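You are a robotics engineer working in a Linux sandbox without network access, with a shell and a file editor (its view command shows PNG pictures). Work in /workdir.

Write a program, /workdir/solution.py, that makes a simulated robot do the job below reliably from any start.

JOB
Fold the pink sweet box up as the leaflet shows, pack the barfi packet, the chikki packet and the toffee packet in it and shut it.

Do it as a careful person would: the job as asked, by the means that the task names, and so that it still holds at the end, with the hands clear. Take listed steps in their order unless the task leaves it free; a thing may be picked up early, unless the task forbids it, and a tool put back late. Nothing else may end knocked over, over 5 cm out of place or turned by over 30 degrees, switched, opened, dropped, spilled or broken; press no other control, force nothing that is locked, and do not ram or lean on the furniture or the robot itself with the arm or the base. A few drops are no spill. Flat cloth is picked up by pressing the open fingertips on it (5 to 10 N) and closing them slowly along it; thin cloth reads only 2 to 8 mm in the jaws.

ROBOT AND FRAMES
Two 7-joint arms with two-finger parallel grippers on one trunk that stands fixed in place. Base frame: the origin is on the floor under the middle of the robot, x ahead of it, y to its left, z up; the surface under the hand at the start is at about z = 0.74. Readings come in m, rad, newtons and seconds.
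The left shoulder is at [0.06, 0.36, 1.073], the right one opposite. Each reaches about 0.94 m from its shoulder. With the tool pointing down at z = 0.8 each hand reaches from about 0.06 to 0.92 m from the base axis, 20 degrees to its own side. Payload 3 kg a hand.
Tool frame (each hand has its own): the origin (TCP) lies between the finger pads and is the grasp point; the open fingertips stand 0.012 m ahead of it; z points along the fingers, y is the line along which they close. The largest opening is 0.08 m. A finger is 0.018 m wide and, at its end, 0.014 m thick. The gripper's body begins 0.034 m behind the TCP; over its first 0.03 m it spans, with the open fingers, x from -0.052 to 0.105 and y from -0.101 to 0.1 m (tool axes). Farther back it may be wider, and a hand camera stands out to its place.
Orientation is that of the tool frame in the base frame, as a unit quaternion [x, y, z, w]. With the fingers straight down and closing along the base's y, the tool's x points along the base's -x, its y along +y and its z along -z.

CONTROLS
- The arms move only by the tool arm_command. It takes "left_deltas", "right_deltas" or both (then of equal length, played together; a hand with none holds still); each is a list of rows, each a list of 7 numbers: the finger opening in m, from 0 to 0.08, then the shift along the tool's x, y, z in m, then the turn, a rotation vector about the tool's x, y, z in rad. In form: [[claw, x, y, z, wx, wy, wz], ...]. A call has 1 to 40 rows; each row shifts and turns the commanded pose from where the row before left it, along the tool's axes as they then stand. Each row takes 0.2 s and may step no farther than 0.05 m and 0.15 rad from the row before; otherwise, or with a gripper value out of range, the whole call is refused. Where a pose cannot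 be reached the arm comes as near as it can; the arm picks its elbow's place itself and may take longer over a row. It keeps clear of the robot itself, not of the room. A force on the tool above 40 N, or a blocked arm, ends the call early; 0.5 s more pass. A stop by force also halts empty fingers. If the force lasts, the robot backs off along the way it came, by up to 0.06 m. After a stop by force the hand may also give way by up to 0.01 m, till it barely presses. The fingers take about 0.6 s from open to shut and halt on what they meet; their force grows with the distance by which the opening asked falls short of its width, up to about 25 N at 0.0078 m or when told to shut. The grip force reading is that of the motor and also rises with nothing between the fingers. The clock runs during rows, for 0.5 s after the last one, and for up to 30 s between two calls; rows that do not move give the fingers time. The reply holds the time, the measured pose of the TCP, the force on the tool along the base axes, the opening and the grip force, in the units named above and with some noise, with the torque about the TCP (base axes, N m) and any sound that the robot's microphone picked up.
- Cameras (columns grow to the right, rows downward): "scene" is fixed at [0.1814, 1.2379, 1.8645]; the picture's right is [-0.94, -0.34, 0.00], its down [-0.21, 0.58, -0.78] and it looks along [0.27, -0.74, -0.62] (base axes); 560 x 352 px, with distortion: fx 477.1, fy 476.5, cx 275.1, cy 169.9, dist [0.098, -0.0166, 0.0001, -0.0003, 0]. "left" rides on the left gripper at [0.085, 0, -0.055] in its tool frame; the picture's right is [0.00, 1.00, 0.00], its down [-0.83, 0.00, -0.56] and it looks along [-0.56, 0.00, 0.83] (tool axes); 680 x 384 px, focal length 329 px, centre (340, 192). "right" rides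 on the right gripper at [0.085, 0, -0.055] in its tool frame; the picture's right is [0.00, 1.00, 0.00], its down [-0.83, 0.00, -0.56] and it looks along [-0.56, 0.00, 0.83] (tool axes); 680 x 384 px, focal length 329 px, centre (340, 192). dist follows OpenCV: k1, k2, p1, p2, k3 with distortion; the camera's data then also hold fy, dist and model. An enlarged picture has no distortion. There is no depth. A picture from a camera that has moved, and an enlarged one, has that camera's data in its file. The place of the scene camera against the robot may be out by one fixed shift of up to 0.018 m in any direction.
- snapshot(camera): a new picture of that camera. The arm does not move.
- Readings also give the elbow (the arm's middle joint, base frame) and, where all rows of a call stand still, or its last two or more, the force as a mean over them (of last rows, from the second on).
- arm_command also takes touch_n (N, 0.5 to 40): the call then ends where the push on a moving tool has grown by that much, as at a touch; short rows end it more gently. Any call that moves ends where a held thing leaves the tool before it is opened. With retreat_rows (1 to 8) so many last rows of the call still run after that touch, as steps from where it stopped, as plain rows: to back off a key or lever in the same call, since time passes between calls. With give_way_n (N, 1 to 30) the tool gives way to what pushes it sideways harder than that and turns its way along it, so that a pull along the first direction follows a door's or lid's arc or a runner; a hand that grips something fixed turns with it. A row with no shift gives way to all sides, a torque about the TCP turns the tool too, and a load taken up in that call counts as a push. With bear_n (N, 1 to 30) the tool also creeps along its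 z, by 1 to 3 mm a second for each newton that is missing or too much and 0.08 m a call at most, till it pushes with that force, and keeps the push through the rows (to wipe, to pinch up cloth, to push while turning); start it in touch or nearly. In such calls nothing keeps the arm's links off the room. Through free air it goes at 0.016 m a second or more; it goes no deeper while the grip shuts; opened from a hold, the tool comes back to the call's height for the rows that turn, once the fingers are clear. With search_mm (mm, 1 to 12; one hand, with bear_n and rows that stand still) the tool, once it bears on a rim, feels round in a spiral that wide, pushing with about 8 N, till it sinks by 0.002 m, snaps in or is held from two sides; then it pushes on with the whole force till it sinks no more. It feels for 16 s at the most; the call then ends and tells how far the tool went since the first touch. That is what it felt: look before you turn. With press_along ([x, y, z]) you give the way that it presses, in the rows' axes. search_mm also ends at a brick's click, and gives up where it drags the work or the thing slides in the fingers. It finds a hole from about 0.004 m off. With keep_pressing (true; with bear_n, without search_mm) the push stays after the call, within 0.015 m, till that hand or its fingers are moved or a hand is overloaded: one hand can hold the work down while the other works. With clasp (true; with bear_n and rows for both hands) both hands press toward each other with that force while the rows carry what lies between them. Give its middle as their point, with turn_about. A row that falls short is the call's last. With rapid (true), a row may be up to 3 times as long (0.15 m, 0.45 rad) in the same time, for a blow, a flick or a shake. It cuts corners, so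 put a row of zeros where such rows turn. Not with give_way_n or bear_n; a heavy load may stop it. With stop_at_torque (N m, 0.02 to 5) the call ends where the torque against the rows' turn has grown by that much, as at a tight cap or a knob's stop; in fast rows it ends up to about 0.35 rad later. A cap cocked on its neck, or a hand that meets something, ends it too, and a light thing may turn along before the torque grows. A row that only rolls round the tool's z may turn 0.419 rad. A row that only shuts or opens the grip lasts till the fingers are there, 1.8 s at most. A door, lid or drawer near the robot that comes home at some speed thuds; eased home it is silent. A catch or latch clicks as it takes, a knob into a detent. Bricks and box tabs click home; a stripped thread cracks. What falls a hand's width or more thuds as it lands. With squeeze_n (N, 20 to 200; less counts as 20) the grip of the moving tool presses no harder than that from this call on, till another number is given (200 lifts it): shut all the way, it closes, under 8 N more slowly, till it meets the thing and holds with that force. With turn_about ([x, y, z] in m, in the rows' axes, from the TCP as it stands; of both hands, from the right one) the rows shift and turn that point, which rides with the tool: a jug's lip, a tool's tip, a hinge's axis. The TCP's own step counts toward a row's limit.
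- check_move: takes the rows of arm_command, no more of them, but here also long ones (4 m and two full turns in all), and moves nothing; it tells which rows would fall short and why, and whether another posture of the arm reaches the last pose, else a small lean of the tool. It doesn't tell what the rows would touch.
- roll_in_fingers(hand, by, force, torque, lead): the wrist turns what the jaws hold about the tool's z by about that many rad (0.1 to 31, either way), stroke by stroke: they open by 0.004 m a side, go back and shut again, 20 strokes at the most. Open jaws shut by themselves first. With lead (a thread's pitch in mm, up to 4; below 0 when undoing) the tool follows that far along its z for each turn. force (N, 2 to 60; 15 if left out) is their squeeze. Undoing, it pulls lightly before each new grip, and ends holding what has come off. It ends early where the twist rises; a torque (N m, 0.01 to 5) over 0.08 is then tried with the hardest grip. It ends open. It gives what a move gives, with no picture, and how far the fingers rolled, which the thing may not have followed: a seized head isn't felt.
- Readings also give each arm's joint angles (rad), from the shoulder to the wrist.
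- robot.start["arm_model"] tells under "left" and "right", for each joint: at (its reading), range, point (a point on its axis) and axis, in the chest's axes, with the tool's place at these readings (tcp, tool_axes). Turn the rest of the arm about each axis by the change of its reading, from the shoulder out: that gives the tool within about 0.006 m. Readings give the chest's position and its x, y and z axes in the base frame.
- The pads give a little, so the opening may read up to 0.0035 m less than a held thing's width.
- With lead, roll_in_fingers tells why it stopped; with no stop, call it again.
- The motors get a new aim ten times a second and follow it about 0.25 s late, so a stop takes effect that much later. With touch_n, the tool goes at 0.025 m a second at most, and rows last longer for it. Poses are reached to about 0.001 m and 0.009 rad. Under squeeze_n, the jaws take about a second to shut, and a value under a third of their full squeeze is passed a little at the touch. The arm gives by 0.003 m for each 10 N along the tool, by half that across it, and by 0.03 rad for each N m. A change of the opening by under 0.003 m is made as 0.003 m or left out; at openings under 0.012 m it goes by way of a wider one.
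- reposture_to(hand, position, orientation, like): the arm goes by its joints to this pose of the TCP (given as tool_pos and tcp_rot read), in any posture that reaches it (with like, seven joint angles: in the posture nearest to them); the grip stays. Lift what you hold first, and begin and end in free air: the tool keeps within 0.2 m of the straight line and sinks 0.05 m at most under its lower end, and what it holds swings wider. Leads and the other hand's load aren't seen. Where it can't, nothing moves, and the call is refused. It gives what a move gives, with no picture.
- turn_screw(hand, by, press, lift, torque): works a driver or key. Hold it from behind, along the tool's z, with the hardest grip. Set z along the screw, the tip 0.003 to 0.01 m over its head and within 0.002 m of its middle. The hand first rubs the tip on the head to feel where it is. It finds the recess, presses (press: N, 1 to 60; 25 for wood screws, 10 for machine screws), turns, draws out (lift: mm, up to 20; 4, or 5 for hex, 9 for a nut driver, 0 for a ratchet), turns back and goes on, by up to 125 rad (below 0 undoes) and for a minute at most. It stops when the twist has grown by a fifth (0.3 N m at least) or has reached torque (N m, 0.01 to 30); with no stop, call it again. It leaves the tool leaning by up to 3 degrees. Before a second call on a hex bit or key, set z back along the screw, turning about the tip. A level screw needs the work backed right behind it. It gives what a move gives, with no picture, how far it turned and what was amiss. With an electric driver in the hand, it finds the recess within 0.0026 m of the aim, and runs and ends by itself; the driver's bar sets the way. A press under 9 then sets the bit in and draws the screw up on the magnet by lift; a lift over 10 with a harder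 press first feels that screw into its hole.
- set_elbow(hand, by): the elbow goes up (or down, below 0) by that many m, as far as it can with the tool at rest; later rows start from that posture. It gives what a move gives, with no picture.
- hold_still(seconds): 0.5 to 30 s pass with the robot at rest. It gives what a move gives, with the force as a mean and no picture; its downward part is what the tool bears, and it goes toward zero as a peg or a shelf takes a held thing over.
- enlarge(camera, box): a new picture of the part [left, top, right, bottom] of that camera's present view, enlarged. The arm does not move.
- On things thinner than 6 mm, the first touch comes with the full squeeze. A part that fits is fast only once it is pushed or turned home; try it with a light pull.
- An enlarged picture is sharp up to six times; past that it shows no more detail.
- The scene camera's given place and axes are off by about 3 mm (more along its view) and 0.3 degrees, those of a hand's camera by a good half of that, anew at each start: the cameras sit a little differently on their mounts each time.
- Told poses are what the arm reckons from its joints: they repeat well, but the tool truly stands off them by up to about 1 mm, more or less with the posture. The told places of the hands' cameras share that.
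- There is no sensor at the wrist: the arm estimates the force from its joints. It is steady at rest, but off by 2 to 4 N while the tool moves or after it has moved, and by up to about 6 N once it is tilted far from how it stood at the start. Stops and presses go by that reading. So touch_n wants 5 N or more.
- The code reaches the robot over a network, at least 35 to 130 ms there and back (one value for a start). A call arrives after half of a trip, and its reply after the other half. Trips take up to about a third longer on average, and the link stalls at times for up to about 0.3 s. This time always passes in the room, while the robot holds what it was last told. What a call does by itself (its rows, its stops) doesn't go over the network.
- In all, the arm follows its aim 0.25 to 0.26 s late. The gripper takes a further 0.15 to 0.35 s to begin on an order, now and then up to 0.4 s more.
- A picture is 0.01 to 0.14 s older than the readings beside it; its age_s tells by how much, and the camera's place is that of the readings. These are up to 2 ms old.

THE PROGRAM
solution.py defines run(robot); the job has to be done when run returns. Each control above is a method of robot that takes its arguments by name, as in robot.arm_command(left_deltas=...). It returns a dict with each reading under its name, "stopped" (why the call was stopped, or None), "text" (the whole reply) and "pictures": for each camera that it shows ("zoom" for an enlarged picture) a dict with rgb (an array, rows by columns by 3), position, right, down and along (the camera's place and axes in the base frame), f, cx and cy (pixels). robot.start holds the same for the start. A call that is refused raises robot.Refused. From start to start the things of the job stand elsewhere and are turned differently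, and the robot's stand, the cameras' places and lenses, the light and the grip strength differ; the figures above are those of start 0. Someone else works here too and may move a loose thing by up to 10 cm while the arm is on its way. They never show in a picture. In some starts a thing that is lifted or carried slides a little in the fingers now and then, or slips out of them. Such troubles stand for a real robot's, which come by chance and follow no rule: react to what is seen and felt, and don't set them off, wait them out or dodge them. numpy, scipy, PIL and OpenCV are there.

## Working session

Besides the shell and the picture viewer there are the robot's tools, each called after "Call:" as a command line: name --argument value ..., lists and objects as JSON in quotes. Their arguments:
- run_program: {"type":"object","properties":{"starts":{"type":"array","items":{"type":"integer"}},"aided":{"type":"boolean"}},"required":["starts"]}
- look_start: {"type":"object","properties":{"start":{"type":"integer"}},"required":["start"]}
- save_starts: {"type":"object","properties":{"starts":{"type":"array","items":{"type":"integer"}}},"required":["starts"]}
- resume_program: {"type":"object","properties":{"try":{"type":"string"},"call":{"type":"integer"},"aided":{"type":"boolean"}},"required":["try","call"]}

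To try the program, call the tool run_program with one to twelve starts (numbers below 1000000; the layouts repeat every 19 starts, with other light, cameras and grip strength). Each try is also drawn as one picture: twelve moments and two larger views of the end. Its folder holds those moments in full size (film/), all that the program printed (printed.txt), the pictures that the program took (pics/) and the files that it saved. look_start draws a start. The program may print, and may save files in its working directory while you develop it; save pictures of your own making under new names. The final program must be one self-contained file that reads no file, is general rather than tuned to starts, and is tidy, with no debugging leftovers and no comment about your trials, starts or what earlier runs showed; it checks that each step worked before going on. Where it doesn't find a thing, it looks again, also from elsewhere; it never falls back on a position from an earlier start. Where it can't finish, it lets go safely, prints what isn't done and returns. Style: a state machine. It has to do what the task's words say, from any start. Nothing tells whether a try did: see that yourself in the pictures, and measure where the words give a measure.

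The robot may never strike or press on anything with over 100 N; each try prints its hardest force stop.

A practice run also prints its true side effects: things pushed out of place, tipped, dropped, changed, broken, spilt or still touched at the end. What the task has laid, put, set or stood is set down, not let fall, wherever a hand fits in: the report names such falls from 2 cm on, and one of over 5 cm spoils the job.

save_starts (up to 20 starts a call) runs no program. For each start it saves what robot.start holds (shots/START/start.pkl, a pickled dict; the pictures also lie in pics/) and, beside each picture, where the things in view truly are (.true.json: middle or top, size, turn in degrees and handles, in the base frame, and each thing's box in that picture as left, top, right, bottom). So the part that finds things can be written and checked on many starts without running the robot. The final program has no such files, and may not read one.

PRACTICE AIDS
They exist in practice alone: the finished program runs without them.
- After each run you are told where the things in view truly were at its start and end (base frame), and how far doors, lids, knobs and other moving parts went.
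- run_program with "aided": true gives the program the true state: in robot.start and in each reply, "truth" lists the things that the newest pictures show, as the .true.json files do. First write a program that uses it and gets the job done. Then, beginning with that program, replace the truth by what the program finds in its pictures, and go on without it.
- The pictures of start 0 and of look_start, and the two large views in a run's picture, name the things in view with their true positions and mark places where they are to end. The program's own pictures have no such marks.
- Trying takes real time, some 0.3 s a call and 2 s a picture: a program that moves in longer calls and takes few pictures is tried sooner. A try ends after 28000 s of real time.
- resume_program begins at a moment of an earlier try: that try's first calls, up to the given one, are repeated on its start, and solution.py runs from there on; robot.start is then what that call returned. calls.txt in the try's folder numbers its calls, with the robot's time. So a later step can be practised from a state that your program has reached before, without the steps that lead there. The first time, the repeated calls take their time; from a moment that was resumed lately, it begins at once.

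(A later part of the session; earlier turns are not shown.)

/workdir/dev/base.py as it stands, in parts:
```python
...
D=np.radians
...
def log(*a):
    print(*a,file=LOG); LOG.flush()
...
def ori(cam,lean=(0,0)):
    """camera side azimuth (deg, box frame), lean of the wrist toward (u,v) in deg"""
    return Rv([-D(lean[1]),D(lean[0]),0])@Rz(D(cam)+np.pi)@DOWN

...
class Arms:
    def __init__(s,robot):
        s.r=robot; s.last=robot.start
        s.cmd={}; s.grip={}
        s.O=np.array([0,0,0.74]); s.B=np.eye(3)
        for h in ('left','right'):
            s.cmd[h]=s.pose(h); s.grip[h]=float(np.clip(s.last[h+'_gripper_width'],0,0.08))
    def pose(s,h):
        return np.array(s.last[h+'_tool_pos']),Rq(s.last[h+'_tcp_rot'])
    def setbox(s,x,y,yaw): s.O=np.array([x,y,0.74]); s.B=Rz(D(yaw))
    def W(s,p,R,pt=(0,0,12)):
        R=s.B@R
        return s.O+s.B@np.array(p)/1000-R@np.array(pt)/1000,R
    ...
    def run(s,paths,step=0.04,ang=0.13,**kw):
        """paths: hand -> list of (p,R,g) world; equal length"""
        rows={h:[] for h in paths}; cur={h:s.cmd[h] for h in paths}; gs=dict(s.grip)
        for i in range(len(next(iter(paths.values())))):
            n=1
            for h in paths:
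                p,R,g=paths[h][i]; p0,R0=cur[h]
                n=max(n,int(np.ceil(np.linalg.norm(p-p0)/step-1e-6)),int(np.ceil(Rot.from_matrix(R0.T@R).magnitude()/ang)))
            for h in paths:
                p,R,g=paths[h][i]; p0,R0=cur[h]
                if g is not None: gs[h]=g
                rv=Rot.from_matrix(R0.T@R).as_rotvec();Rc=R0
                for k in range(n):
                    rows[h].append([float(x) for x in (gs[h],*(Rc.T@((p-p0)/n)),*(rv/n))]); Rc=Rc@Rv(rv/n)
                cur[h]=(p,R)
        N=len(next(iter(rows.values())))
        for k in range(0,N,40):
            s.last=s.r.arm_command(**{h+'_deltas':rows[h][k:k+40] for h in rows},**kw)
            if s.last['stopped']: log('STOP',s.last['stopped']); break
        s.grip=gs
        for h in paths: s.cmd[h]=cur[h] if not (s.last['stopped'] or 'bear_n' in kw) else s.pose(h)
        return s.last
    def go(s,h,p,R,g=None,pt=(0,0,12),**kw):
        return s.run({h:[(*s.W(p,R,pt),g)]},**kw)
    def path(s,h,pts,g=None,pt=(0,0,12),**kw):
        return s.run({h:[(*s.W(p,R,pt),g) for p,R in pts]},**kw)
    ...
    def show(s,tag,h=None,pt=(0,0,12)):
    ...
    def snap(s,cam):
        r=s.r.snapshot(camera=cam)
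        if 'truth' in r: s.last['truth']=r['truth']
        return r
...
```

Call:
run_program --starts '[0]' --aided true

```text
start 0: the program ran to its end; ended at 32 s after 29 calls; force stops 0; side effects: sweet box is still touched; picture: runs/005_start0/film.png
truly, at the start (base frame, m): pink sweet box middle [0.569, 0.142, 0.741], turned -101.0 degrees; barfi packet middle [0.665, -0.184, 0.758], turned 156.0 degrees; pink sweet box inside top [0.573, 0.141, 0.743], turned -101.0 degrees; chikki packet middle [0.631, -0.262, 0.758], turned 156.0 degrees; toffee packet middle [0.596, -0.34, 0.758], turned 156.0 degrees; pink sweet box back wall middle [0.657, 0.125, 0.741], turned to -0.0 degrees (shut 90.0, open 0.0); pink sweet box left back ear middle [0.677, 0.237, 0.741], turned to 0.0 degrees (shut 90.0, open 0.0); pink sweet box left outer wall middle [0.593, 0.269, 0.741], turned to -0.0 degrees (shut 90.0, open 0.0); pink sweet box lid middle [0.744, 0.109, 0.741], turned to -0.0 degrees (shut 90.0, open 0.0); pink sweet box left lid wing middle [0.763, 0.215, 0.741], turned to 0.0 degrees (shut 90.0, open 0.0); pink sweet box left wall top middle [0.6, 0.307, 0.741], turned to 0.0 degrees (shut 90.0, open 0.0); pink sweet box front wall middle [0.481, 0.158, 0.741], turned to 0.0 degrees (shut 90.0, open 0.0); pink sweet box right back ear middle [0.635, 0.014, 0.741], turned to 0.0 degrees (shut 90.0, open 0.0); pink sweet box left front ear middle [0.504, 0.27, 0.741], turned to -0.0 degrees (shut 90.0, open 0.0); pink sweet box left inner wall middle [0.607, 0.344, 0.741], turned to 0.0 degrees (shut 90.0, open 0.0); pink sweet box right outer wall middle [0.545, 0.015, 0.741], turned to -0.0 degrees (shut 90.0, open 0.0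)
truly, at the end (base frame, m): pink sweet box middle [0.571, 0.141, 0.741], turned -100.0 degrees; pink sweet box inside top [0.575, 0.14, 0.743], turned -100.0 degrees; pink sweet box left back ear middle [0.678, 0.238, 0.742], turned to 0.0 degrees (shut 90.0, open 0.0); pink sweet box back wall middle [0.66, 0.125, 0.741], turned to -0.0 degrees (shut 90.0, open 0.0); pink sweet box left lid wing middle [0.764, 0.216, 0.742], turned to 0.0 degrees (shut 90.0, open 0.0); pink sweet box left outer wall middle [0.594, 0.268, 0.742], turned to 0.0 degrees (shut 90.0, open 0.0); pink sweet box lid middle [0.746, 0.11, 0.741], turned to 0.0 degrees (shut 90.0, open 0.0); pink sweet box left wall top middle [0.601, 0.306, 0.742], turned to -0.0 degrees (shut 90.0, open 0.0); pink sweet box front wall middle [0.483, 0.156, 0.742], turned to 0.0 degrees (shut 90.0, open 0.0); pink sweet box right front ear middle [0.465, 0.044, 0.742], turned to 0.0 degrees (shut 90.0, open 0.0); pink sweet box left inner wall middle [0.607, 0.344, 0.742], turned to -0.0 degrees (shut 90.0, open 0.0); pink sweet box left front ear middle [0.504, 0.268, 0.742], turned to 0.0 degrees (shut 90.0, open 0.0); pink sweet box right outer wall middle [0.549, 0.014, 0.742], turned to 0.0 degrees (shut 90.0, open 0.0); pink sweet box right back ear middle [0.638, 0.013, 0.742], turned to 0.0 degrees (shut 90.0, open 0.0); pink sweet box tuck flap middle [0.829, 0.095, 0.741], turned to -0.0 degrees (shut 90.0, open 0.0); pink sweet box right wall top middle [0.542, -0.025, 0.742], turned to -0.0 degrees (shut 90.0, open 0.0)
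truly, parts that move: pink sweet box back wall turns from 90 (shut) to 0 (open) degrees: -0 at the start, -0 to -0 on the way, -0 at the end; pink sweet box left back ear turns from 90 (shut) to 0 (open) degrees: 0 at the start, 0 to 0 on the way, 0 at the end; pink sweet box left outer wall turns from 90 (shut) to 0 (open) degrees: -0 at the start, -0 to -0 on the way, 0 at the end; pink sweet box lid turns from 90 (shut) to 0 (open) degrees: -0 at the start, -0 to -0 on the way, 0 at the end; pink sweet box left lid wing turns from 90 (shut) to 0 (open) degrees: 0 at the start, 0 to 0 on the way, 0 at the end; pink sweet box left wall top turns from 90 (shut) to 0 (open) degrees: 0 at the start, 0 to 0 on the way, -0 at the end; pink sweet box front wall turns from 90 (shut) to 0 (open) degrees: 0 at the start, 0 to 0 on the way, 0 at the end; pink sweet box right back ear turns from 90 (shut) to 0 (open) degrees: 0 at the start, 0 to 0 on the way, 0 at the end
```

```bash
cd /workdir; d=$(ls -d runs/* | tail -1); ls $d; grep -v -E '^(left|right|chest)' $d/log.txt
```

```text
calls.txt
film
film.png
log.txt
pics
printed.txt
solution.py
[-9.97564050e-01  2.22044605e-16 -6.97564737e-02]
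pre t=4.5 l [85.6 69.5 14.7] F[-0.8  0.7 -0.2] g0.08  box[0 0 1] -11 0
STOP stopped in row 1 (left hand): the force on the tool changed by as much as was asked; the commanded pose now lies on the row's line, as far along as the tool got
touch t=5.8 l [85.6 70.2  7.1] F[-0.   1.8  0.3] g0.08  box[0 0 2] -11 0
t: 5.8
stopped in row 1 (left hand): the force on the tool changed by as much as was asked; the commanded pose now lies on the row's line, as far along as the tool got
pre t=6.7 r [-131.1  -44.7    7.9] F[ 1.2 -0.1  2.3] g0.08  box[0 0 2] -11 0
STOP stopped in row 1 (right hand): the force on the tool changed by as much as was asked; the commanded pose now lies on the row's line, as far along as the tool got
touch t=8.0 r [-131.7  -45.1    0.6] F[-0.1  1.1  2.9] g0.08  box[0 0 1] -11 0
up t=8.7 r [-130.9  -45.     2.4] F[0.2 1.5 1.2] g0.08  box[0 0 1] -11 0
in t=9.5 r [-126.4  -44.6    2.4] F[-0.8  0.3  1.1] g0.08  box[0 0 1] -11 0
in t=10.2 r [-125.3  -44.7    2.4] F[-0.6 -0.3  1.4] g0.08  box[0 0 1] -11 0
in t=11.0 r [-124.9  -45.3    2.4] F[-1.  -0.1  1.5] g0.08  box[0 0 2] -11 0
in t=11.8 r [-123.4  -44.5    2.3] F[-0.8 -0.2  1.8] g0.08  box[ 1 -1  2] -10 0
in t=12.5 r [-123.1  -45.3    2. ] F[-0.7 -0.   1.3] g0.08  box[ 2 -1  2] -10 0
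a3 t=13.3 r [-122.1  -45.     5.2] F[-0.3  0.1  0.5] g0.08  box[ 2 -1  2] -10 0
a6 t=14.1 r [-122.2  -44.9    8. ] F[-0.2  0.5  0.1] g0.08  box[ 2 -1  1] -10 0
a10 t=14.8 r [-121.1  -44.5   13. ] F[-0.8  0.9 -0.4] g0.08  box[ 2 -1  1] -10 0
a15 t=15.8 r [-120.   -45.    18.9] F[-0.1  0.4 -0.9] g0.08  box[ 2 -1  2] -10 0
a20 t=16.8 r [-118.1  -45.4   23.7] F[-1.1  0.5 -0.9] g0.08  box[ 2 -1  2] -10 0
a30 t=18.0 r [-114.   -44.8   33.7] F[-0.5 -0.3 -1. ] g0.08  box[ 2 -1  2] -10 0
a40 t=19.2 r [-106.4  -44.7   42.8] F[-1.2  0.1 -0.5] g0.08  box[ 2 -1  1] -10 0
a50 t=20.3 r [-98.1 -45.3  50.5] F[-1.3 -0.6 -0.3] g0.08  box[ 2 -1  1] -10 0
a60 t=21.5 r [-88.9 -44.9  57. ] F[-1.2  0.2  1.4] g0.08  box[ 2 -1  2] -10 0
a70 t=22.7 r [-77.5 -45.8  61.8] F[-0.6  2.1 -0.1] g0.08  box[ 2 -1  1] -10 0
a80 t=23.9 r [-66.2 -45.4  63.4] F[0.6 0.5 0.3] g0.08  box[ 2 -1  1] -10 0
a90 t=25.1 r [-54.2 -45.1  63.5] F[-0.2  2.2  0.3] g0.08  box[ 2 -1  1] -10 0
off t=26.3 r [-140.3  -45.9  110. ] F[0.7 1.1 0.7] g0.08  box[ 2 -1  2] -10 0
wait t=31.8  box[ 2 -1  1] -10 0
wait t=31.8  box[ 2 -1  1] -10 0
```

```bash
cd /workdir; cat > dev/p1.py <<'EOF'
def run(robot):
    A=Arms(robot); A.setbox(0.569,0.142,-10.6)
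    RL=ori(90,(0,25)); RR=ori(-90,(-4,0))
    pad=(0,40,12)
    A.run({'left':[(*A.W((85,70,100),RL),0.08)],'right':[(*A.W((-135,-45,60),RR,pad),0.08)]})
    A.go('left',(85,70,12),RL); A.show('pre','left')
    for z in (7,6,5,4,3,2):
        A.go('left',(85,70,z),RL); A.show('press','left')
    A.go('right',(-131,-45,8),RR,pt=pad); A.show('pre','right',pad)
    for z in (3,2,1,0,-1,1.5):
        A.go('right',(-131,-45,z),RR,pt=pad); A.show('dn','right',pad)
    for u in (-127,-126,-125,-124,-123):
        A.go('right',(u,-45,z),RR,pt=pad); A.show('in','right',pad)
    for a in (3,6,10,15,20,30,40,50,60,70,80,90):
        r=69
        A.go('right',(-54-r*np.cos(D(a)),-45,z+r*np.sin(D(a))-a/12),RR,pt=pad,step=0.005); A.show(f'a{a}','right',pad)
        if a in (20,60,90): A.snap('right')
    A.go('right',(-140,-45,110),RR,pt=pad); A.show('off','right',pad)
    A.last=robot.hold_still(seconds=5); A.show('wait')
    A.snap('right');A.show('wait')
EOF
cat dev/base.py dev/p1.py > solution.py
```

```text
(no output)
```

Call:
run_program --starts '[0]' --aided true

```text
start 0: the program ran to its end; ended at 38 s after 38 calls; force stops 0; side effects: sweet box is still touched; sweet box lid is still touched; picture: runs/006_start0/film.png
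truly, at the start (base frame, m): pink sweet box middle [0.569, 0.142, 0.741], turned -101.0 degrees; barfi packet middle [0.665, -0.184, 0.758], turned 156.0 degrees; pink sweet box inside top [0.573, 0.141, 0.743], turned -101.0 degrees; chikki packet middle [0.631, -0.262, 0.758], turned 156.0 degrees; toffee packet middle [0.596, -0.34, 0.758], turned 156.0 degrees; pink sweet box back wall middle [0.657, 0.125, 0.741], turned to -0.0 degrees (shut 90.0, open 0.0); pink sweet box left back ear middle [0.677, 0.237, 0.741], turned to 0.0 degrees (shut 90.0, open 0.0); pink sweet box left outer wall middle [0.593, 0.269, 0.741], turned to -0.0 degrees (shut 90.0, open 0.0); pink sweet box lid middle [0.744, 0.109, 0.741], turned to -0.0 degrees (shut 90.0, open 0.0); pink sweet box left lid wing middle [0.763, 0.215, 0.741], turned to 0.0 degrees (shut 90.0, open 0.0); pink sweet box left wall top middle [0.6, 0.307, 0.741], turned to 0.0 degrees (shut 90.0, open 0.0); pink sweet box front wall middle [0.481, 0.158, 0.741], turned to 0.0 degrees (shut 90.0, open 0.0); pink sweet box right back ear middle [0.635, 0.014, 0.741], turned to 0.0 degrees (shut 90.0, open 0.0); pink sweet box left front ear middle [0.504, 0.27, 0.741], turned to -0.0 degrees (shut 90.0, open 0.0); pink sweet box left inner wall middle [0.607, 0.344, 0.741], turned to 0.0 degrees (shut 90.0, open 0.0); pink sweet box right outer wall middle [0.545, 0.015, 0.741], turned to -0.0 degrees (shut 90.0, open 0.0)
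truly, at the end (base frame, m): pink sweet box middle [0.57, 0.142, 0.742], turned -100.0 degrees; pink sweet box inside top [0.574, 0.141, 0.743], turned -100.0 degrees; pink sweet box left back ear middle [0.677, 0.238, 0.742], turned to 0.0 degrees (shut 90.0, open 0.0); pink sweet box back wall middle [0.658, 0.125, 0.741], turned to -0.0 degrees (shut 90.0, open 0.0); pink sweet box left lid wing middle [0.764, 0.216, 0.742], turned to 0.0 degrees (shut 90.0, open 0.0); pink sweet box left outer wall middle [0.593, 0.268, 0.741], turned to 0.0 degrees (shut 90.0, open 0.0); pink sweet box lid middle [0.744, 0.109, 0.741], turned to 0.0 degrees (shut 90.0, open 0.0); pink sweet box left wall top middle [0.6, 0.307, 0.742], turned to -0.0 degrees (shut 90.0, open 0.0); pink sweet box front wall middle [0.482, 0.158, 0.742], turned to 1.3 degrees (shut 90.0, open 0.0); pink sweet box right front ear middle [0.463, 0.046, 0.742], turned to -0.0 degrees (shut 90.0, open 0.0); pink sweet box left inner wall middle [0.607, 0.344, 0.742], turned to -0.0 degrees (shut 90.0, open 0.0); pink sweet box left front ear middle [0.504, 0.27, 0.742], turned to 0.0 degrees (shut 90.0, open 0.0); pink sweet box right outer wall middle [0.546, 0.015, 0.742], turned to -0.0 degrees (shut 90.0, open 0.0); pink sweet box right back ear middle [0.636, 0.013, 0.742], turned to 0.0 degrees (shut 90.0, open 0.0); pink sweet box tuck flap middle [0.827, 0.094, 0.742], turned to -0.0 degrees (shut 90.0, open 0.0); pink sweet box right wall top middle [0.539, -0.024, 0.742], turned to -0.0 degrees (shut 90.0, open 0.0)
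truly, parts that move: pink sweet box back wall turns from 90 (shut) to 0 (open) degrees: -0 at the start, -0 to -0 on the way, -0 at the end; pink sweet box left back ear turns from 90 (shut) to 0 (open) degrees: 0 at the start, 0 to 0 on the way, 0 at the end; pink sweet box left outer wall turns from 90 (shut) to 0 (open) degrees: -0 at the start, -0 to -0 on the way, 0 at the end; pink sweet box lid turns from 90 (shut) to 0 (open) degrees: -0 at the start, -0 to -0 on the way, 0 at the end; pink sweet box left lid wing turns from 90 (shut) to 0 (open) degrees: 0 at the start, 0 to 0 on the way, 0 at the end; pink sweet box left wall top turns from 90 (shut) to 0 (open) degrees: 0 at the start, 0 to 0 on the way, -0 at the end; pink sweet box front wall turns from 90 (shut) to 0 (open) degrees: 0 at the start, 0 to 1.3 on the way, 1.3 at the end; pink sweet box right back ear turns from 90 (shut) to 0 (open) degrees: 0 at the start, 0 to 0 on the way, 0 at the end
```

```bash
cd /workdir; d=$(ls -d runs/* | tail -1); cat $d/log.txt
```

```text
pre t=4.5 l [85.1 69.9 11.6] F[-0.4  0.6  0.2] g0.08  box[0 0 1] -11 0
press t=5.3 l [85.3 70.2  7.5] F[-0.3  0.4 -0.7] g0.08  box[0 0 2] -11 0
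press t=6.1 l [85.2 70.1  7. ] F[-0.6 -0.1  1.3] g0.08  box[0 0 2] -11 0
press t=6.8 l [85.1 70.1  6.7] F[-1.6 -0.4  4.1] g0.08  box[0 0 2] -11 0
press t=7.6 l [85.1 70.1  6.7] F[-2.8 -0.3  6.5] g0.08  box[0 0 2] -11 0
press t=8.3 l [85.1 70.1  6.6] F[-3.6 -0.5  8.9] g0.08  box[0 0 2] -11 0
press t=9.1 l [85.1 70.1  6.6] F[-4.4 -0.5 11. ] g0.08  box[0 0 2] -11 0
pre t=10.1 r [-131.6  -45.4    8.5] F[1.  0.9 2.6] g0.08  box[0 0 2] -11 0
dn t=10.8 r [-131.3  -44.8    3. ] F[0.5 1.3 2.4] g0.08  box[0 0 2] -11 0
dn t=11.6 r [-131.8  -45.     2.1] F[0.  1.4 2.5] g0.08  box[0 0 2] -11 0
dn t=12.4 r [-131.6  -45.     0.9] F[0.1 0.2 2.1] g0.08  box[0 0 2] -11 0
dn t=13.3 r [-131.7  -44.8    0.7] F[0.7 0.3 3.8] g0.08  box[0 0 2] -11 0
dn t=14.0 r [-131.8  -44.8    0.6] F[ 0.9 -0.6  6.3] g0.0798  box[0 0 2] -11 0
dn t=14.8 r [-131.2  -45.5    1.5] F[-0.5  0.4  1.1] g0.08  box[0 0 2] -11 0
in t=15.6 r [-127.1  -45.1    1.1] F[-1.2  0.7  0.9] g0.08  box[0 0 2] -11 0
in t=16.4 r [-126.9  -44.7    1.4] F[-1.2  0.7  1. ] g0.08  box[0 0 2] -11 0
in t=17.1 r [-125.6  -45.3    1.5] F[-1.1  0.6  1.1] g0.08  box[0 0 2] -11 0
in t=18.0 r [-124.9  -45.5    1.7] F[-2.6  0.8  0.8] g0.08  box[0 0 2] -11 0
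in t=18.7 r [-124.3  -45.6    1.4] F[-3.4  0.6  1.4] g0.08  box[ 1 -1  2] -10 0
a3 t=19.5 r [-123.   -45.5    5.1] F[-0.   1.1  0.2] g0.08 F=1 box[ 1 -1  2] -10 0
a6 t=20.3 r [-123.4  -45.4    8. ] F[ 0.7  0.3 -0.1] g0.08 F=1 box[ 1 -1  2] -10 0
a10 t=21.0 r [-122.7  -44.8   12.6] F[0.3 1.5 0.8] g0.08 F=1 box[ 1 -1  2] -10 0
a15 t=22.0 r [-121.1  -45.4   17.7] F[-0.3  2.1  0.1] g0.08 F=1 box[ 1 -1  2] -10 0
a20 t=23.0 r [-119.1  -45.4   23.4] F[-1.   2.8  0.1] g0.08 F=1 box[ 1 -1  2] -10 0
a30 t=24.2 r [-114.6  -45.3   33.5] F[0.  0.8 0.3] g0.08 F=1 box[ 1 -1  2] -10 0
a40 t=25.4 r [-107.6  -45.8   42.5] F[-0.2  0.6  0.9] g0.08 F=1 box[ 1 -1  2] -10 0
a50 t=26.5 r [-99.1 -45.2  50.1] F[-1.4 -0.1  0. ] g0.08 F=1 box[ 1 -1  2] -10 0
a60 t=27.7 r [-89.1 -44.7  56.1] F[-1.   0.8  1.5] g0.08 F=1 box[ 1 -1  2] -10 0
a70 t=28.9 r [-78.5 -45.8  60.6] F[-0.6  1.1  0. ] g0.08 F=1 box[ 1 -1  2] -10 0
a80 t=30.1 r [-67.  -45.2  62.4] F[-1.4 -0.3  0.1] g0.08 F=1 box[ 1 -1  2] -10 0
a90 t=31.3 r [-55.3 -45.2  62.8] F[-1.9  0.6  0.5] g0.08 F=1 box[ 1 -1  2] -10 0
off t=32.5 r [-140.3  -45.2  109.7] F[1.3 1.3 0.3] g0.08 F=1 box[1 0 2] -10 0
wait t=38.0 F=1 box[1 0 2] -10 0
wait t=38.0 F=1 box[1 0 2] -10 0
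```

```bash
cd /workdir; cat > dev/p1.py <<'EOF'
def run(robot):
    A=Arms(robot); A.setbox(0.569,0.142,-10.6)
    RL=ori(90,(0,25)); RR=ori(-90,(-4,0))
    pad=(0,40,12)
    A.run({'left':[(*A.W((85,50,100),RL),0.08)],'right':[(*A.W((-135,-45,60),RR,pad),0.08)]})
    A.go('left',(85,50,12),RL); A.show('pre','left')
    A.go('left',(85,50,-3),RL,step=0.003); A.show('press','left')
    A.go('right',(-131,-25,8),RR,pt=pad); A.show('pre','right',pad)
    z=0.8
    A.go('right',(-131,-25,z),RR,pt=pad); A.show('dn','right',pad)
    for u in (-126,-124,-122,-120):
        A.go('right',(u,-25,z),RR,pt=pad); A.show('in','right',pad)
    for a in (1,2,3,4,6,10,15,20,30,40,50,60,70,80,90):
        r=66
        A.go('right',(-54-r*np.cos(D(a)),-25,z+r*np.sin(D(a))-a/12),RR,pt=pad,step=0.005); A.show(f'a{a}','right',pad)
        if a in (20,60,90): A.snap('right')
    A.go('right',(-140,-25,110),RR,pt=pad); A.show('off','right',pad)
    A.last=robot.hold_still(seconds=5); A.show('wait')
    A.snap('right');A.show('wait')
EOF
cat dev/base.py dev/p1.py > solution.py
```

```text
(no output)
```

Call:
run_program --starts '[0]' --aided true

```text
start 0: the program ran to its end; ended at 34 s after 30 calls; force stops 0; side effects: sweet box is still touched; sweet box lid is still touched; picture: runs/007_start0/film.png
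truly, at the start (base frame, m): pink sweet box middle [0.569, 0.142, 0.741], turned -101.0 degrees; barfi packet middle [0.665, -0.184, 0.758], turned 156.0 degrees; pink sweet box inside top [0.573, 0.141, 0.743], turned -101.0 degrees; chikki packet middle [0.631, -0.262, 0.758], turned 156.0 degrees; toffee packet middle [0.596, -0.34, 0.758], turned 156.0 degrees; pink sweet box back wall middle [0.657, 0.125, 0.741], turned to -0.0 degrees (shut 90.0, open 0.0); pink sweet box left back ear middle [0.677, 0.237, 0.741], turned to 0.0 degrees (shut 90.0, open 0.0); pink sweet box left outer wall middle [0.593, 0.269, 0.741], turned to -0.0 degrees (shut 90.0, open 0.0); pink sweet box lid middle [0.744, 0.109, 0.741], turned to -0.0 degrees (shut 90.0, open 0.0); pink sweet box left lid wing middle [0.763, 0.215, 0.741], turned to 0.0 degrees (shut 90.0, open 0.0); pink sweet box left wall top middle [0.6, 0.307, 0.741], turned to 0.0 degrees (shut 90.0, open 0.0); pink sweet box front wall middle [0.481, 0.158, 0.741], turned to 0.0 degrees (shut 90.0, open 0.0); pink sweet box right back ear middle [0.635, 0.014, 0.741], turned to 0.0 degrees (shut 90.0, open 0.0); pink sweet box left front ear middle [0.504, 0.27, 0.741], turned to -0.0 degrees (shut 90.0, open 0.0); pink sweet box left inner wall middle [0.607, 0.344, 0.741], turned to 0.0 degrees (shut 90.0, open 0.0); pink sweet box right outer wall middle [0.545, 0.015, 0.741], turned to -0.0 degrees (shut 90.0, open 0.0)
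truly, at the end (base frame, m): pink sweet box middle [0.573, 0.141, 0.741], turned -100.0 degrees; pink sweet box inside top [0.577, 0.141, 0.743], turned -100.0 degrees; pink sweet box back wall middle [0.661, 0.125, 0.741], turned to -0.0 degrees (shut 90.0, open 0.0); pink sweet box left back ear middle [0.679, 0.238, 0.742], turned to 0.0 degrees (shut 90.0, open 0.0); pink sweet box front wall middle [0.485, 0.157, 0.742], turned to 0.0 degrees (shut 90.0, open 0.0); pink sweet box left lid wing middle [0.766, 0.217, 0.742], turned to 0.0 degrees (shut 90.0, open 0.0); pink sweet box lid middle [0.747, 0.11, 0.741], turned to 0.0 degrees (shut 90.0, open 0.0); pink sweet box left outer wall middle [0.595, 0.268, 0.742], turned to 0.3 degrees (shut 90.0, open 0.0); pink sweet box right front ear middle [0.466, 0.045, 0.742], turned to -0.0 degrees (shut 90.0, open 0.0); pink sweet box right outer wall middle [0.55, 0.014, 0.742], turned to 0.3 degrees (shut 90.0, open 0.0); pink sweet box left wall top middle [0.602, 0.306, 0.742], turned to -0.0 degrees (shut 90.0, open 0.0); pink sweet box left front ear middle [0.506, 0.269, 0.742], turned to 0.0 degrees (shut 90.0, open 0.0); pink sweet box right wall top middle [0.543, -0.024, 0.742], turned to -0.0 degrees (shut 90.0, open 0.0); pink sweet box right back ear middle [0.639, 0.014, 0.742], turned to 0.0 degrees (shut 90.0, open 0.0); pink sweet box left inner wall middle [0.609, 0.344, 0.742], turned to -0.0 degrees (shut 90.0, open 0.0); pink sweet box tuck flap middle [0.83, 0.095, 0.742], turned to 0.0 degrees (shut 90.0, open 0.0)
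truly, parts that move: pink sweet box back wall turns from 90 (shut) to 0 (open) degrees: -0 at the start, -0 to 2.2 on the way, -0 at the end; pink sweet box left back ear turns from 90 (shut) to 0 (open) degrees: 0 at the start, 0 to 0 on the way, 0 at the end; pink sweet box left outer wall turns from 90 (shut) to 0 (open) degrees: -0 at the start, -0 to 0.4 on the way, 0.3 at the end; pink sweet box lid turns from 90 (shut) to 0 (open) degrees: -0 at the start, -0 to -0 on the way, 0 at the end; pink sweet box left lid wing turns from 90 (shut) to 0 (open) degrees: 0 at the start, 0 to 0 on the way, 0 at the end; pink sweet box left wall top turns from 90 (shut) to 0 (open) degrees: 0 at the start, 0 to 0 on the way, -0 at the end; pink sweet box front wall turns from 90 (shut) to 0 (open) degrees: 0 at the start, 0 to 9.8 on the way, 0 at the end; pink sweet box right back ear turns from 90 (shut) to 0 (open) degrees: 0 at the start, 0 to 0 on the way, 0 at the end
```

```bash
cd /workdir; d=$(ls -d runs/* | tail -1); cat $d/log.txt
```

```text
pre t=5.3 l [85.5 49.9 12.7] F[0.2 1.5 0.4] g0.08  box[0 0 1] -11 0
press t=6.8 l [85.3 50.4  6.8] F[-9.2  0.6 20.7] g0.08  box[0 0 2] -11 0
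pre t=8.6 r [-130.9  -25.1    7.9] F[0.4 1.2 2. ] g0.08  box[0 0 2] -11 0
dn t=10.1 r [-130.5  -24.4    0.8] F[0.4 0.4 3.2] g0.0798  box[0 0 2] -11 0
in t=10.8 r [-126.5  -25.7    0.9] F[-2.8 -0.4  4.3] g0.08  box[0 0 2] -11 0
in t=11.6 r [-125.3  -25.6    0.9] F[-4.2  0.2  4.1] g0.08  box[0 0 2] -11 0
in t=12.3 r [-124.6  -25.4    1. ] F[-7.2 -1.7  4.8] g0.08  box[0 0 2] -11 0
in t=13.1 r [-123.7  -25.4    0.9] F[-9.3 -1.9  5. ] g0.08  box[1 0 2] -11 0
a1 t=13.9 r [-122.6  -26.     1.1] F[-6.7 -0.   0.9] g0.08  box[ 2 -1  2] -10 0
a2 t=14.6 r [-122.6  -25.9    1. ] F[-7.5 -0.7  0.8] g0.08  box[ 2 -1  2] -10 0
a3 t=15.6 r [-122.5  -25.9    2.3] F[-7.1 -0.8  0.2] g0.08 F=1 box[ 2 -1  2] -10 0
a4 t=16.3 r [-122.5  -25.8    3.4] F[-6.7 -0.5 -0.4] g0.08 F=2 box[ 2 -1  2] -10 0
a6 t=17.1 r [-122.3  -25.9    5.6] F[-6.5 -0.5 -0.9] g0.08 F=4 box[ 2 -1  2] -10 0
a10 t=18.0 r [-122.   -25.8    9.5] F[-6.2 -0.5 -1.4] g0.08 F=6 box[ 2 -1  2] -10 0
a15 t=18.9 r [-121.5  -25.8   14.2] F[-7.9 -0.5 -1.5] g0.08 B=1 F=8 box[3 0 3] -10 1
a20 t=19.9 r [-120.3  -26.2   19.8] F[-8.3 -1.8 -1.9] g0.08 B=2 F=10 box[3 0 4] -10 2
a30 t=21.1 r [-111.8  -25.4   30.4] F[-0.2  1.3  1.3] g0.08  box[4 0 1] -10 0
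a40 t=22.3 r [-104.9  -25.    39.7] F[-0.1  2.1 -0.2] g0.08  box[4 0 1] -10 0
a50 t=23.5 r [-96.7 -24.9  46.7] F[0.2 2.  1. ] g0.08  box[4 0 1] -10 0
a60 t=24.6 r [-90.6 -25.3  50.7] F[0.6 1.1 0.9] g0.08  box[4 0 1] -10 0
a70 t=25.5 r [-90.6 -25.4  50.6] F[0.7 1.1 0.9] g0.08  box[4 0 1] -10 0
a80 t=26.2 r [-90.6 -25.4  50.6] F[0.7 1.1 1. ] g0.08  box[4 0 1] -10 0
a90 t=27.0 r [-90.6 -25.4  50.6] F[0.7 1.2 1. ] g0.08  box[4 0 1] -10 0
off t=27.8 r [-90.6 -25.4  50.6] F[0.7 1.1 0.9] g0.08  box[4 0 1] -10 0
wait t=33.5  box[4 0 1] -10 0
wait t=33.5  box[4 0 1] -10 0
```

```bash
cd /workdir; d=$(ls -d runs/* | tail -1); cat $d/calls.txt | tail -8; ls $d/pics $d/film | tr '\n' ' '
```

```text
23 24.7 s snapshot
24 25.5 s arm_command
25 26.2 s arm_command
26 27.0 s arm_command
27 27.1 s snapshot
28 27.8 s arm_command
29 33.5 s hold_still
30 33.5 s snapshot
runs/007_start0/film: 00_0s.png 01_5s.png 02_5s.png 03_11s.png 04_16s.png 05_16s.png 06_22s.png 07_22s.png 08_28s.png 09_33s.png 10_33s.png 11_34s.png  runs/007_start0/pics: 000_left.json 000_left.png 000_right.json 000_right.png 000_scene.json 000_scene.png 021_right.json 021_right.png 027_right.json 027_right.png 031_right.json 031_right.png 036_right.json 036_right.png 
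```

View /workdir/runs/007_start0/film.png

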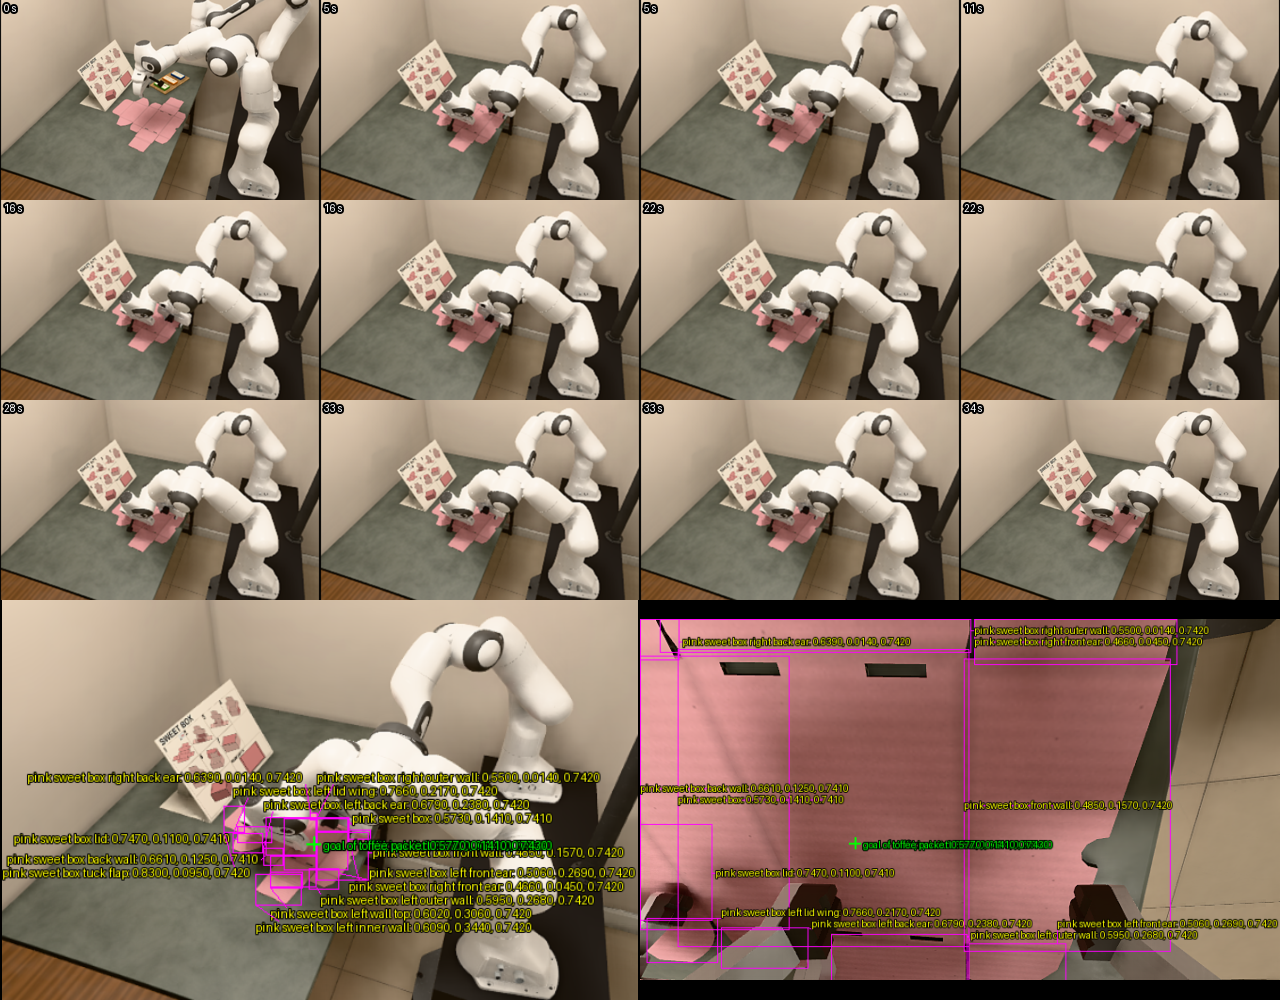

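```bash
cd /workdir; python3 - <<'EOF'
s=open('dev/base.py').read()
s=s.replace("""            if s.last['stopped']: log('STOP',s.last['stopped']); break
""","""            for ln in s.last['text'].split('\\n'):
                if not ln.startswith(('t:','left_','right_','chest','left joints','right joints')): log('  >>',ln[:330])
            if s.last['stopped']: break
""")
open('dev/base.py','w').write(s)
EOF
cat > dev/p1.py <<'EOF'
def run(robot):
    A=Arms(robot); A.setbox(0.569,0.142,-10.6)
    RH=ori(-90,(0,-15)); 
    def RLf(phi): return ori(90,(-phi,0))
    pad=(0,-40,12); v=50
    A.run({'right':[(*A.W((75,-55,100),RH),0.08)],'left':[(*A.W((-135,v,60),RLf(4),pad),0.08)]})
    A.go('right',(75,-55,12),RH); A.show('pre','right')
    A.go('right',(75,-55,-4),RH,step=0.003); A.show('press','right')
    A.go('left',(-131,v,8),RLf(4),pt=pad); A.show('pre','left',pad)
    z=0.8
    A.go('left',(-131,v,z),RLf(4),pt=pad); A.show('dn','left',pad)
    for u in (-126,-124,-122,-120):
        A.go('left',(u,v,z),RLf(4),pt=pad); A.show('in','left',pad)
    for a,r,phi in ((3,65.5,6),(6,65,14),(10,64,26),(14,63,35),(20,61,40),(30,58,40),(40,57,40),(50,57,38),(60,57,30),(70,57,20),(80,57,10),(90,57,0)):
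        A.go('left',(-54-r*np.cos(D(a)),v,z+r*np.sin(D(a))),RLf(phi),pt=pad,step=0.003,ang=0.07); A.show(f'a{a}','left',pad)
        if a in (20,60,90): A.snap('left')
    for a,r,phi in ((80,57,0),(70,57,0),(60,57,10),(50,57,20),(40,57,30)):
        A.go('left',(-54-r*np.cos(D(a)),v,z+r*np.sin(D(a))),RLf(phi),pt=pad,step=0.003,ang=0.07); A.show(f'a{a}','left',pad)
    A.last=robot.hold_still(seconds=5); A.show('wait')
    A.snap('left');A.show('wait')
EOF
cat dev/base.py dev/p1.py > solution.py
```

```text
(no output)
```

Call:
run_program --starts '[0]' --aided true

```text
start 0: the program ran to its end; ended at 40 s after 31 calls; force stops 0; side effects: sweet box is still touched; sweet box back is still touched; sweet box lid is still touched; picture: runs/008_start0/film.png
truly, at the start (base frame, m): pink sweet box middle [0.569, 0.142, 0.741], turned -101.0 degrees; barfi packet middle [0.665, -0.184, 0.758], turned 156.0 degrees; pink sweet box inside top [0.573, 0.141, 0.743], turned -101.0 degrees; chikki packet middle [0.631, -0.262, 0.758], turned 156.0 degrees; toffee packet middle [0.596, -0.34, 0.758], turned 156.0 degrees; pink sweet box back wall middle [0.657, 0.125, 0.741], turned to -0.0 degrees (shut 90.0, open 0.0); pink sweet box left back ear middle [0.677, 0.237, 0.741], turned to 0.0 degrees (shut 90.0, open 0.0); pink sweet box left outer wall middle [0.593, 0.269, 0.741], turned to -0.0 degrees (shut 90.0, open 0.0); pink sweet box lid middle [0.744, 0.109, 0.741], turned to -0.0 degrees (shut 90.0, open 0.0); pink sweet box left lid wing middle [0.763, 0.215, 0.741], turned to 0.0 degrees (shut 90.0, open 0.0); pink sweet box left wall top middle [0.6, 0.307, 0.741], turned to 0.0 degrees (shut 90.0, open 0.0); pink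 sweet box front wall middle [0.481, 0.158, 0.741], turned to 0.0 degrees (shut 90.0, open 0.0); pink sweet box right back ear middle [0.635, 0.014, 0.741], turned to 0.0 degrees (shut 90.0, open 0.0); pink sweet box left front ear middle [0.504, 0.27, 0.741], turned to -0.0 degrees (shut 90.0, open 0.0); pink sweet box left inner wall middle [0.607, 0.344, 0.741], turned to 0.0 degrees (shut 90.0, open 0.0); pink sweet box right outer wall middle [0.545, 0.015, 0.741], turned to -0.0 degrees (shut 90.0, open 0.0)
truly, at the end (base frame, m): pink sweet box middle [0.572, 0.143, 0.742], turned -101.0 degrees; barfi packet middle [0.665, -0.184, 0.758], turned 156.0 degrees; pink sweet box inside top [0.576, 0.142, 0.743], turned -101.0 degrees; pink sweet box right back ear middle [0.636, 0.014, 0.742], turned to 0.0 degrees (shut 90.0, open 0.0); pink sweet box back wall middle [0.66, 0.125, 0.741], turned to -0.0 degrees (shut 90.0, open 0.0); pink sweet box front wall middle [0.484, 0.16, 0.742], turned to 1.0 degrees (shut 90.0, open 0.0); pink sweet box left front ear middle [0.508, 0.271, 0.742], turned to 0.0 degrees (shut 90.0, open 0.0); pink sweet box right outer wall middle [0.547, 0.016, 0.741], turned to 0.0 degrees (shut 90.0, open 0.0); pink sweet box right lid wing middle [0.724, 0.002, 0.742], turned to 0.0 degrees (shut 90.0, open 0.0); pink sweet box lid middle [0.746, 0.108, 0.741], turned to 0.0 degrees (shut 90.0, open 0.0); pink sweet box left outer wall middle [0.597, 0.269, 0.742], turned to -0.0 degrees (shut 90.0, open 0.0); pink sweet box left wall top middle [0.605, 0.307, 0.742], turned to 0.0 degrees (shut 90.0, open 0.0); pink sweet box right front ear middle [0.463, 0.048, 0.742], turned to 0.0 degrees (shut 90.0, open 0.0); pink sweet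 box left back ear middle [0.681, 0.237, 0.742], turned to 0.0 degrees (shut 90.0, open 0.0); pink sweet box left inner wall middle [0.612, 0.345, 0.742], turned to 0.0 degrees (shut 90.0, open 0.0); pink sweet box left lid wing middle [0.767, 0.214, 0.742], turned to 0.0 degrees (shut 90.0, open 0.0)
truly, parts that move: pink sweet box back wall turns from 90 (shut) to 0 (open) degrees: -0 at the start, -0 to -0 on the way, -0 at the end; pink sweet box left back ear turns from 90 (shut) to 0 (open) degrees: 0 at the start, 0 to 0 on the way, 0 at the end; pink sweet box left outer wall turns from 90 (shut) to 0 (open) degrees: -0 at the start, -0 to -0 on the way, -0 at the end; pink sweet box lid turns from 90 (shut) to 0 (open) degrees: -0 at the start, -0 to -0 on the way, 0 at the end; pink sweet box left lid wing turns from 90 (shut) to 0 (open) degrees: 0 at the start, 0 to 0 on the way, 0 at the end; pink sweet box left wall top turns from 90 (shut) to 0 (open) degrees: 0 at the start, 0 to 0 on the way, 0 at the end; pink sweet box front wall turns from 90 (shut) to 0 (open) degrees: 0 at the start, 0 to 2 on the way, 1 at the end; pink sweet box right back ear turns from 90 (shut) to 0 (open) degrees: 0 at the start, 0 to 0 on the way, 0 at the end
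```

```bash
cd /workdir; d=$(ls -d runs/* | tail -1); cat $d/log.txt
```

```text
pre t=4.5 r [ 74.7 -55.   11.9] F[0.3 1.  1.7] g0.08  box[0 0 1] -11 0
press t=6.3 r [ 75.3 -55.    5.1] F[-3.4 -2.8 18. ] g0.0798  box[0 0 2] -11 0
pre t=7.2 l [-131.1   50.1    8.6] F[ 1.5 -0.1 -0.1] g0.08  box[0 0 2] -11 0
dn t=8.0 l [-131.7   49.9    1.4] F[1.5 0.1 1.1] g0.08  box[0 0 2] -11 0
in t=8.8 l [-126.9   49.6    1.3] F[ 0.1 -0.7  1.1] g0.08  box[0 0 2] -11 0
in t=9.5 l [-124.7   49.8    1.2] F[ 0.8  2.  -0.1] g0.08  box[0 0 2] -11 0
in t=10.3 l [-123.8   50.     1.3] F[-3.2  1.7  3.5] g0.08  box[1 0 2] -11 0
in t=11.1 l [-122.7   50.6    1.1] F[-6.8  3.2  2.8] g0.08  box[2 0 2] -11 0
a3 t=12.0 l [-122.    50.8    3.9] F[-4.3  1.5 -1.3] g0.08 F=2 box[2 0 2] -11 0
a6 t=13.2 l [-118.2   49.1    7.5] F[0.8 2.  1. ] g0.08 F=1 box[3 1 2] -11 0
a10 t=14.6 l [-117.1   50.2   12. ] F[-0.7  0.7  0.4] g0.08 F=1 box[3 1 2] -11 0
a14 t=15.9 l [-115.5   49.5   15.8] F[-0.1  1.6  0.1] g0.08 F=1 box[3 1 2] -11 0
a20 t=17.1 l [-113.9   49.    19. ] F[ 1.7  2.  -0.9] g0.08 F=1 box[3 1 2] -11 0
a30 t=18.6 l [-105.2   49.    26.2] F[-0.4  1.7  0. ] g0.08 F=1 box[3 1 2] -11 0
a40 t=20.0 l [-96.9  48.5  33.4] F[-0.6  1.8 -0.3] g0.08 F=1 box[3 1 2] -11 0
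a50 t=21.3 l [-88.8  48.2  38.7] F[0.6 0.8 0.2] g0.08 F=1 box[3 1 2] -11 0
a60 t=22.9 l [-80.2  48.7  43.3] F[-0.1 -0.   1.1] g0.08 F=1 box[3 1 2] -11 0
a70 t=24.5 l [-70.5  48.4  45.9] F[0.6 0.7 0.1] g0.08 F=1 box[3 1 2] -11 0
a80 t=26.2 l [-60.5  49.   46.4] F[ 0.4  1.4 -0.1] g0.08 F=1 box[3 1 2] -11 0
a90 t=27.8 l [-50.8  48.7  45.6] F[-0.6  0.7  1.5] g0.08 F=1 box[3 1 2] -11 0
a80 t=29.4 l [-60.3  48.6  46.5] F[ 1.1  0.5 -0.2] g0.08 F=1 box[3 1 2] -11 0
a70 t=30.7 l [-70.2  48.   45.9] F[0.3 1.  0.4] g0.08 F=1 box[3 1 2] -11 0
a60 t=32.1 l [-79.9  48.9  43.2] F[2.2 0.4 0.5] g0.08 F=1 box[3 1 2] -11 0
a50 t=33.4 l [-88.9  49.1  38.7] F[ 0.5  0.2 -0.1] g0.08 F=1 box[3 2 2] -11 0
a40 t=34.8 l [-97.   48.5  32.9] F[-0.3  3.5  0.4] g0.08 F=1 box[3 2 2] -11 0
wait t=40.4 F=1 box[3 2 2] -11 0
wait t=40.4 F=1 box[3 2 2] -11 0
```

```bash
cd /workdir; python3 - <<'EOF'
s=open('dev/base.py').read()
s=s.replace("""g{s.last[k+'_gripper_width']}\"""","""g{s.last[k+'_gripper_width']*1000:.1f} e{np.round(np.degrees(s.B.T@Rot.from_matrix(s.pose(k)[1]@s.cmd[k][1].T).as_rotvec())).astype(int)}\"""")
open('dev/base.py','w').write(s)
EOF
cat > dev/p1.py <<'EOF'
def run(robot):
    A=Arms(robot); A.setbox(0.569,0.142,-10.6)
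    RH=ori(-90,(0,-15)); 
    def RLf(phi): return ori(90,(-phi,0))
    pad=(0,-40,12); v=40
    A.run({'right':[(*A.W((75,-55,100),RH),0.08)],'left':[(*A.W((-135,v,60),RLf(3),pad),0.08)]})
    A.go('right',(75,-55,12),RH); A.show('pre','right')
    A.go('right',(75,-55,-9),RH,step=0.003); A.show('press','right')
    A.go('left',(-131,v,8),RLf(3),pt=pad); A.show('pre','left',pad)
    z=0.3
    A.go('left',(-131,v,z),RLf(3),pt=pad); A.show('dn','left',pad)
    A.go('left',(-117,v,z),RLf(3),pt=pad,step=0.003); A.show('in','left',pad)
    def arc(a,r,phi): return (-54-r*np.cos(D(a)),v,z+r*np.sin(D(a))),RLf(phi)
    A.path('left',[arc(6,62.5,3),arc(12,62,3)],pt=pad,step=0.004);A.show('lift','left',pad)
    for a,r,phi in ((14,61,20),(17,60,35),(22,58,35),(30,56,35),(40,55,35),(50,55,35),(60,55,30),(70,55,20),(80,55,10),(90,55,0)):
        A.go('left',*arc(a,r,phi),pt=pad,step=0.004,ang=0.1); A.show(f'a{a}','left',pad)
        if a in (17,22): log(A.last['text'].split('right_')[0], A.last['text'].split('right_')[-1])
        if a in (22,60,90): A.snap('left')
    for a,r,phi in ((80,57,0),(70,57,0),(60,57,10),(50,57,20),(40,57,30)):
        A.go('left',*arc(a,r,phi),pt=pad,step=0.003,ang=0.07); A.show(f'a{a}','left',pad)
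    A.last=robot.hold_still(seconds=5); A.show('wait')
    A.snap('left');A.show('wait')
EOF
cat dev/base.py dev/p1.py > solution.py
```

```text
(no output)
```

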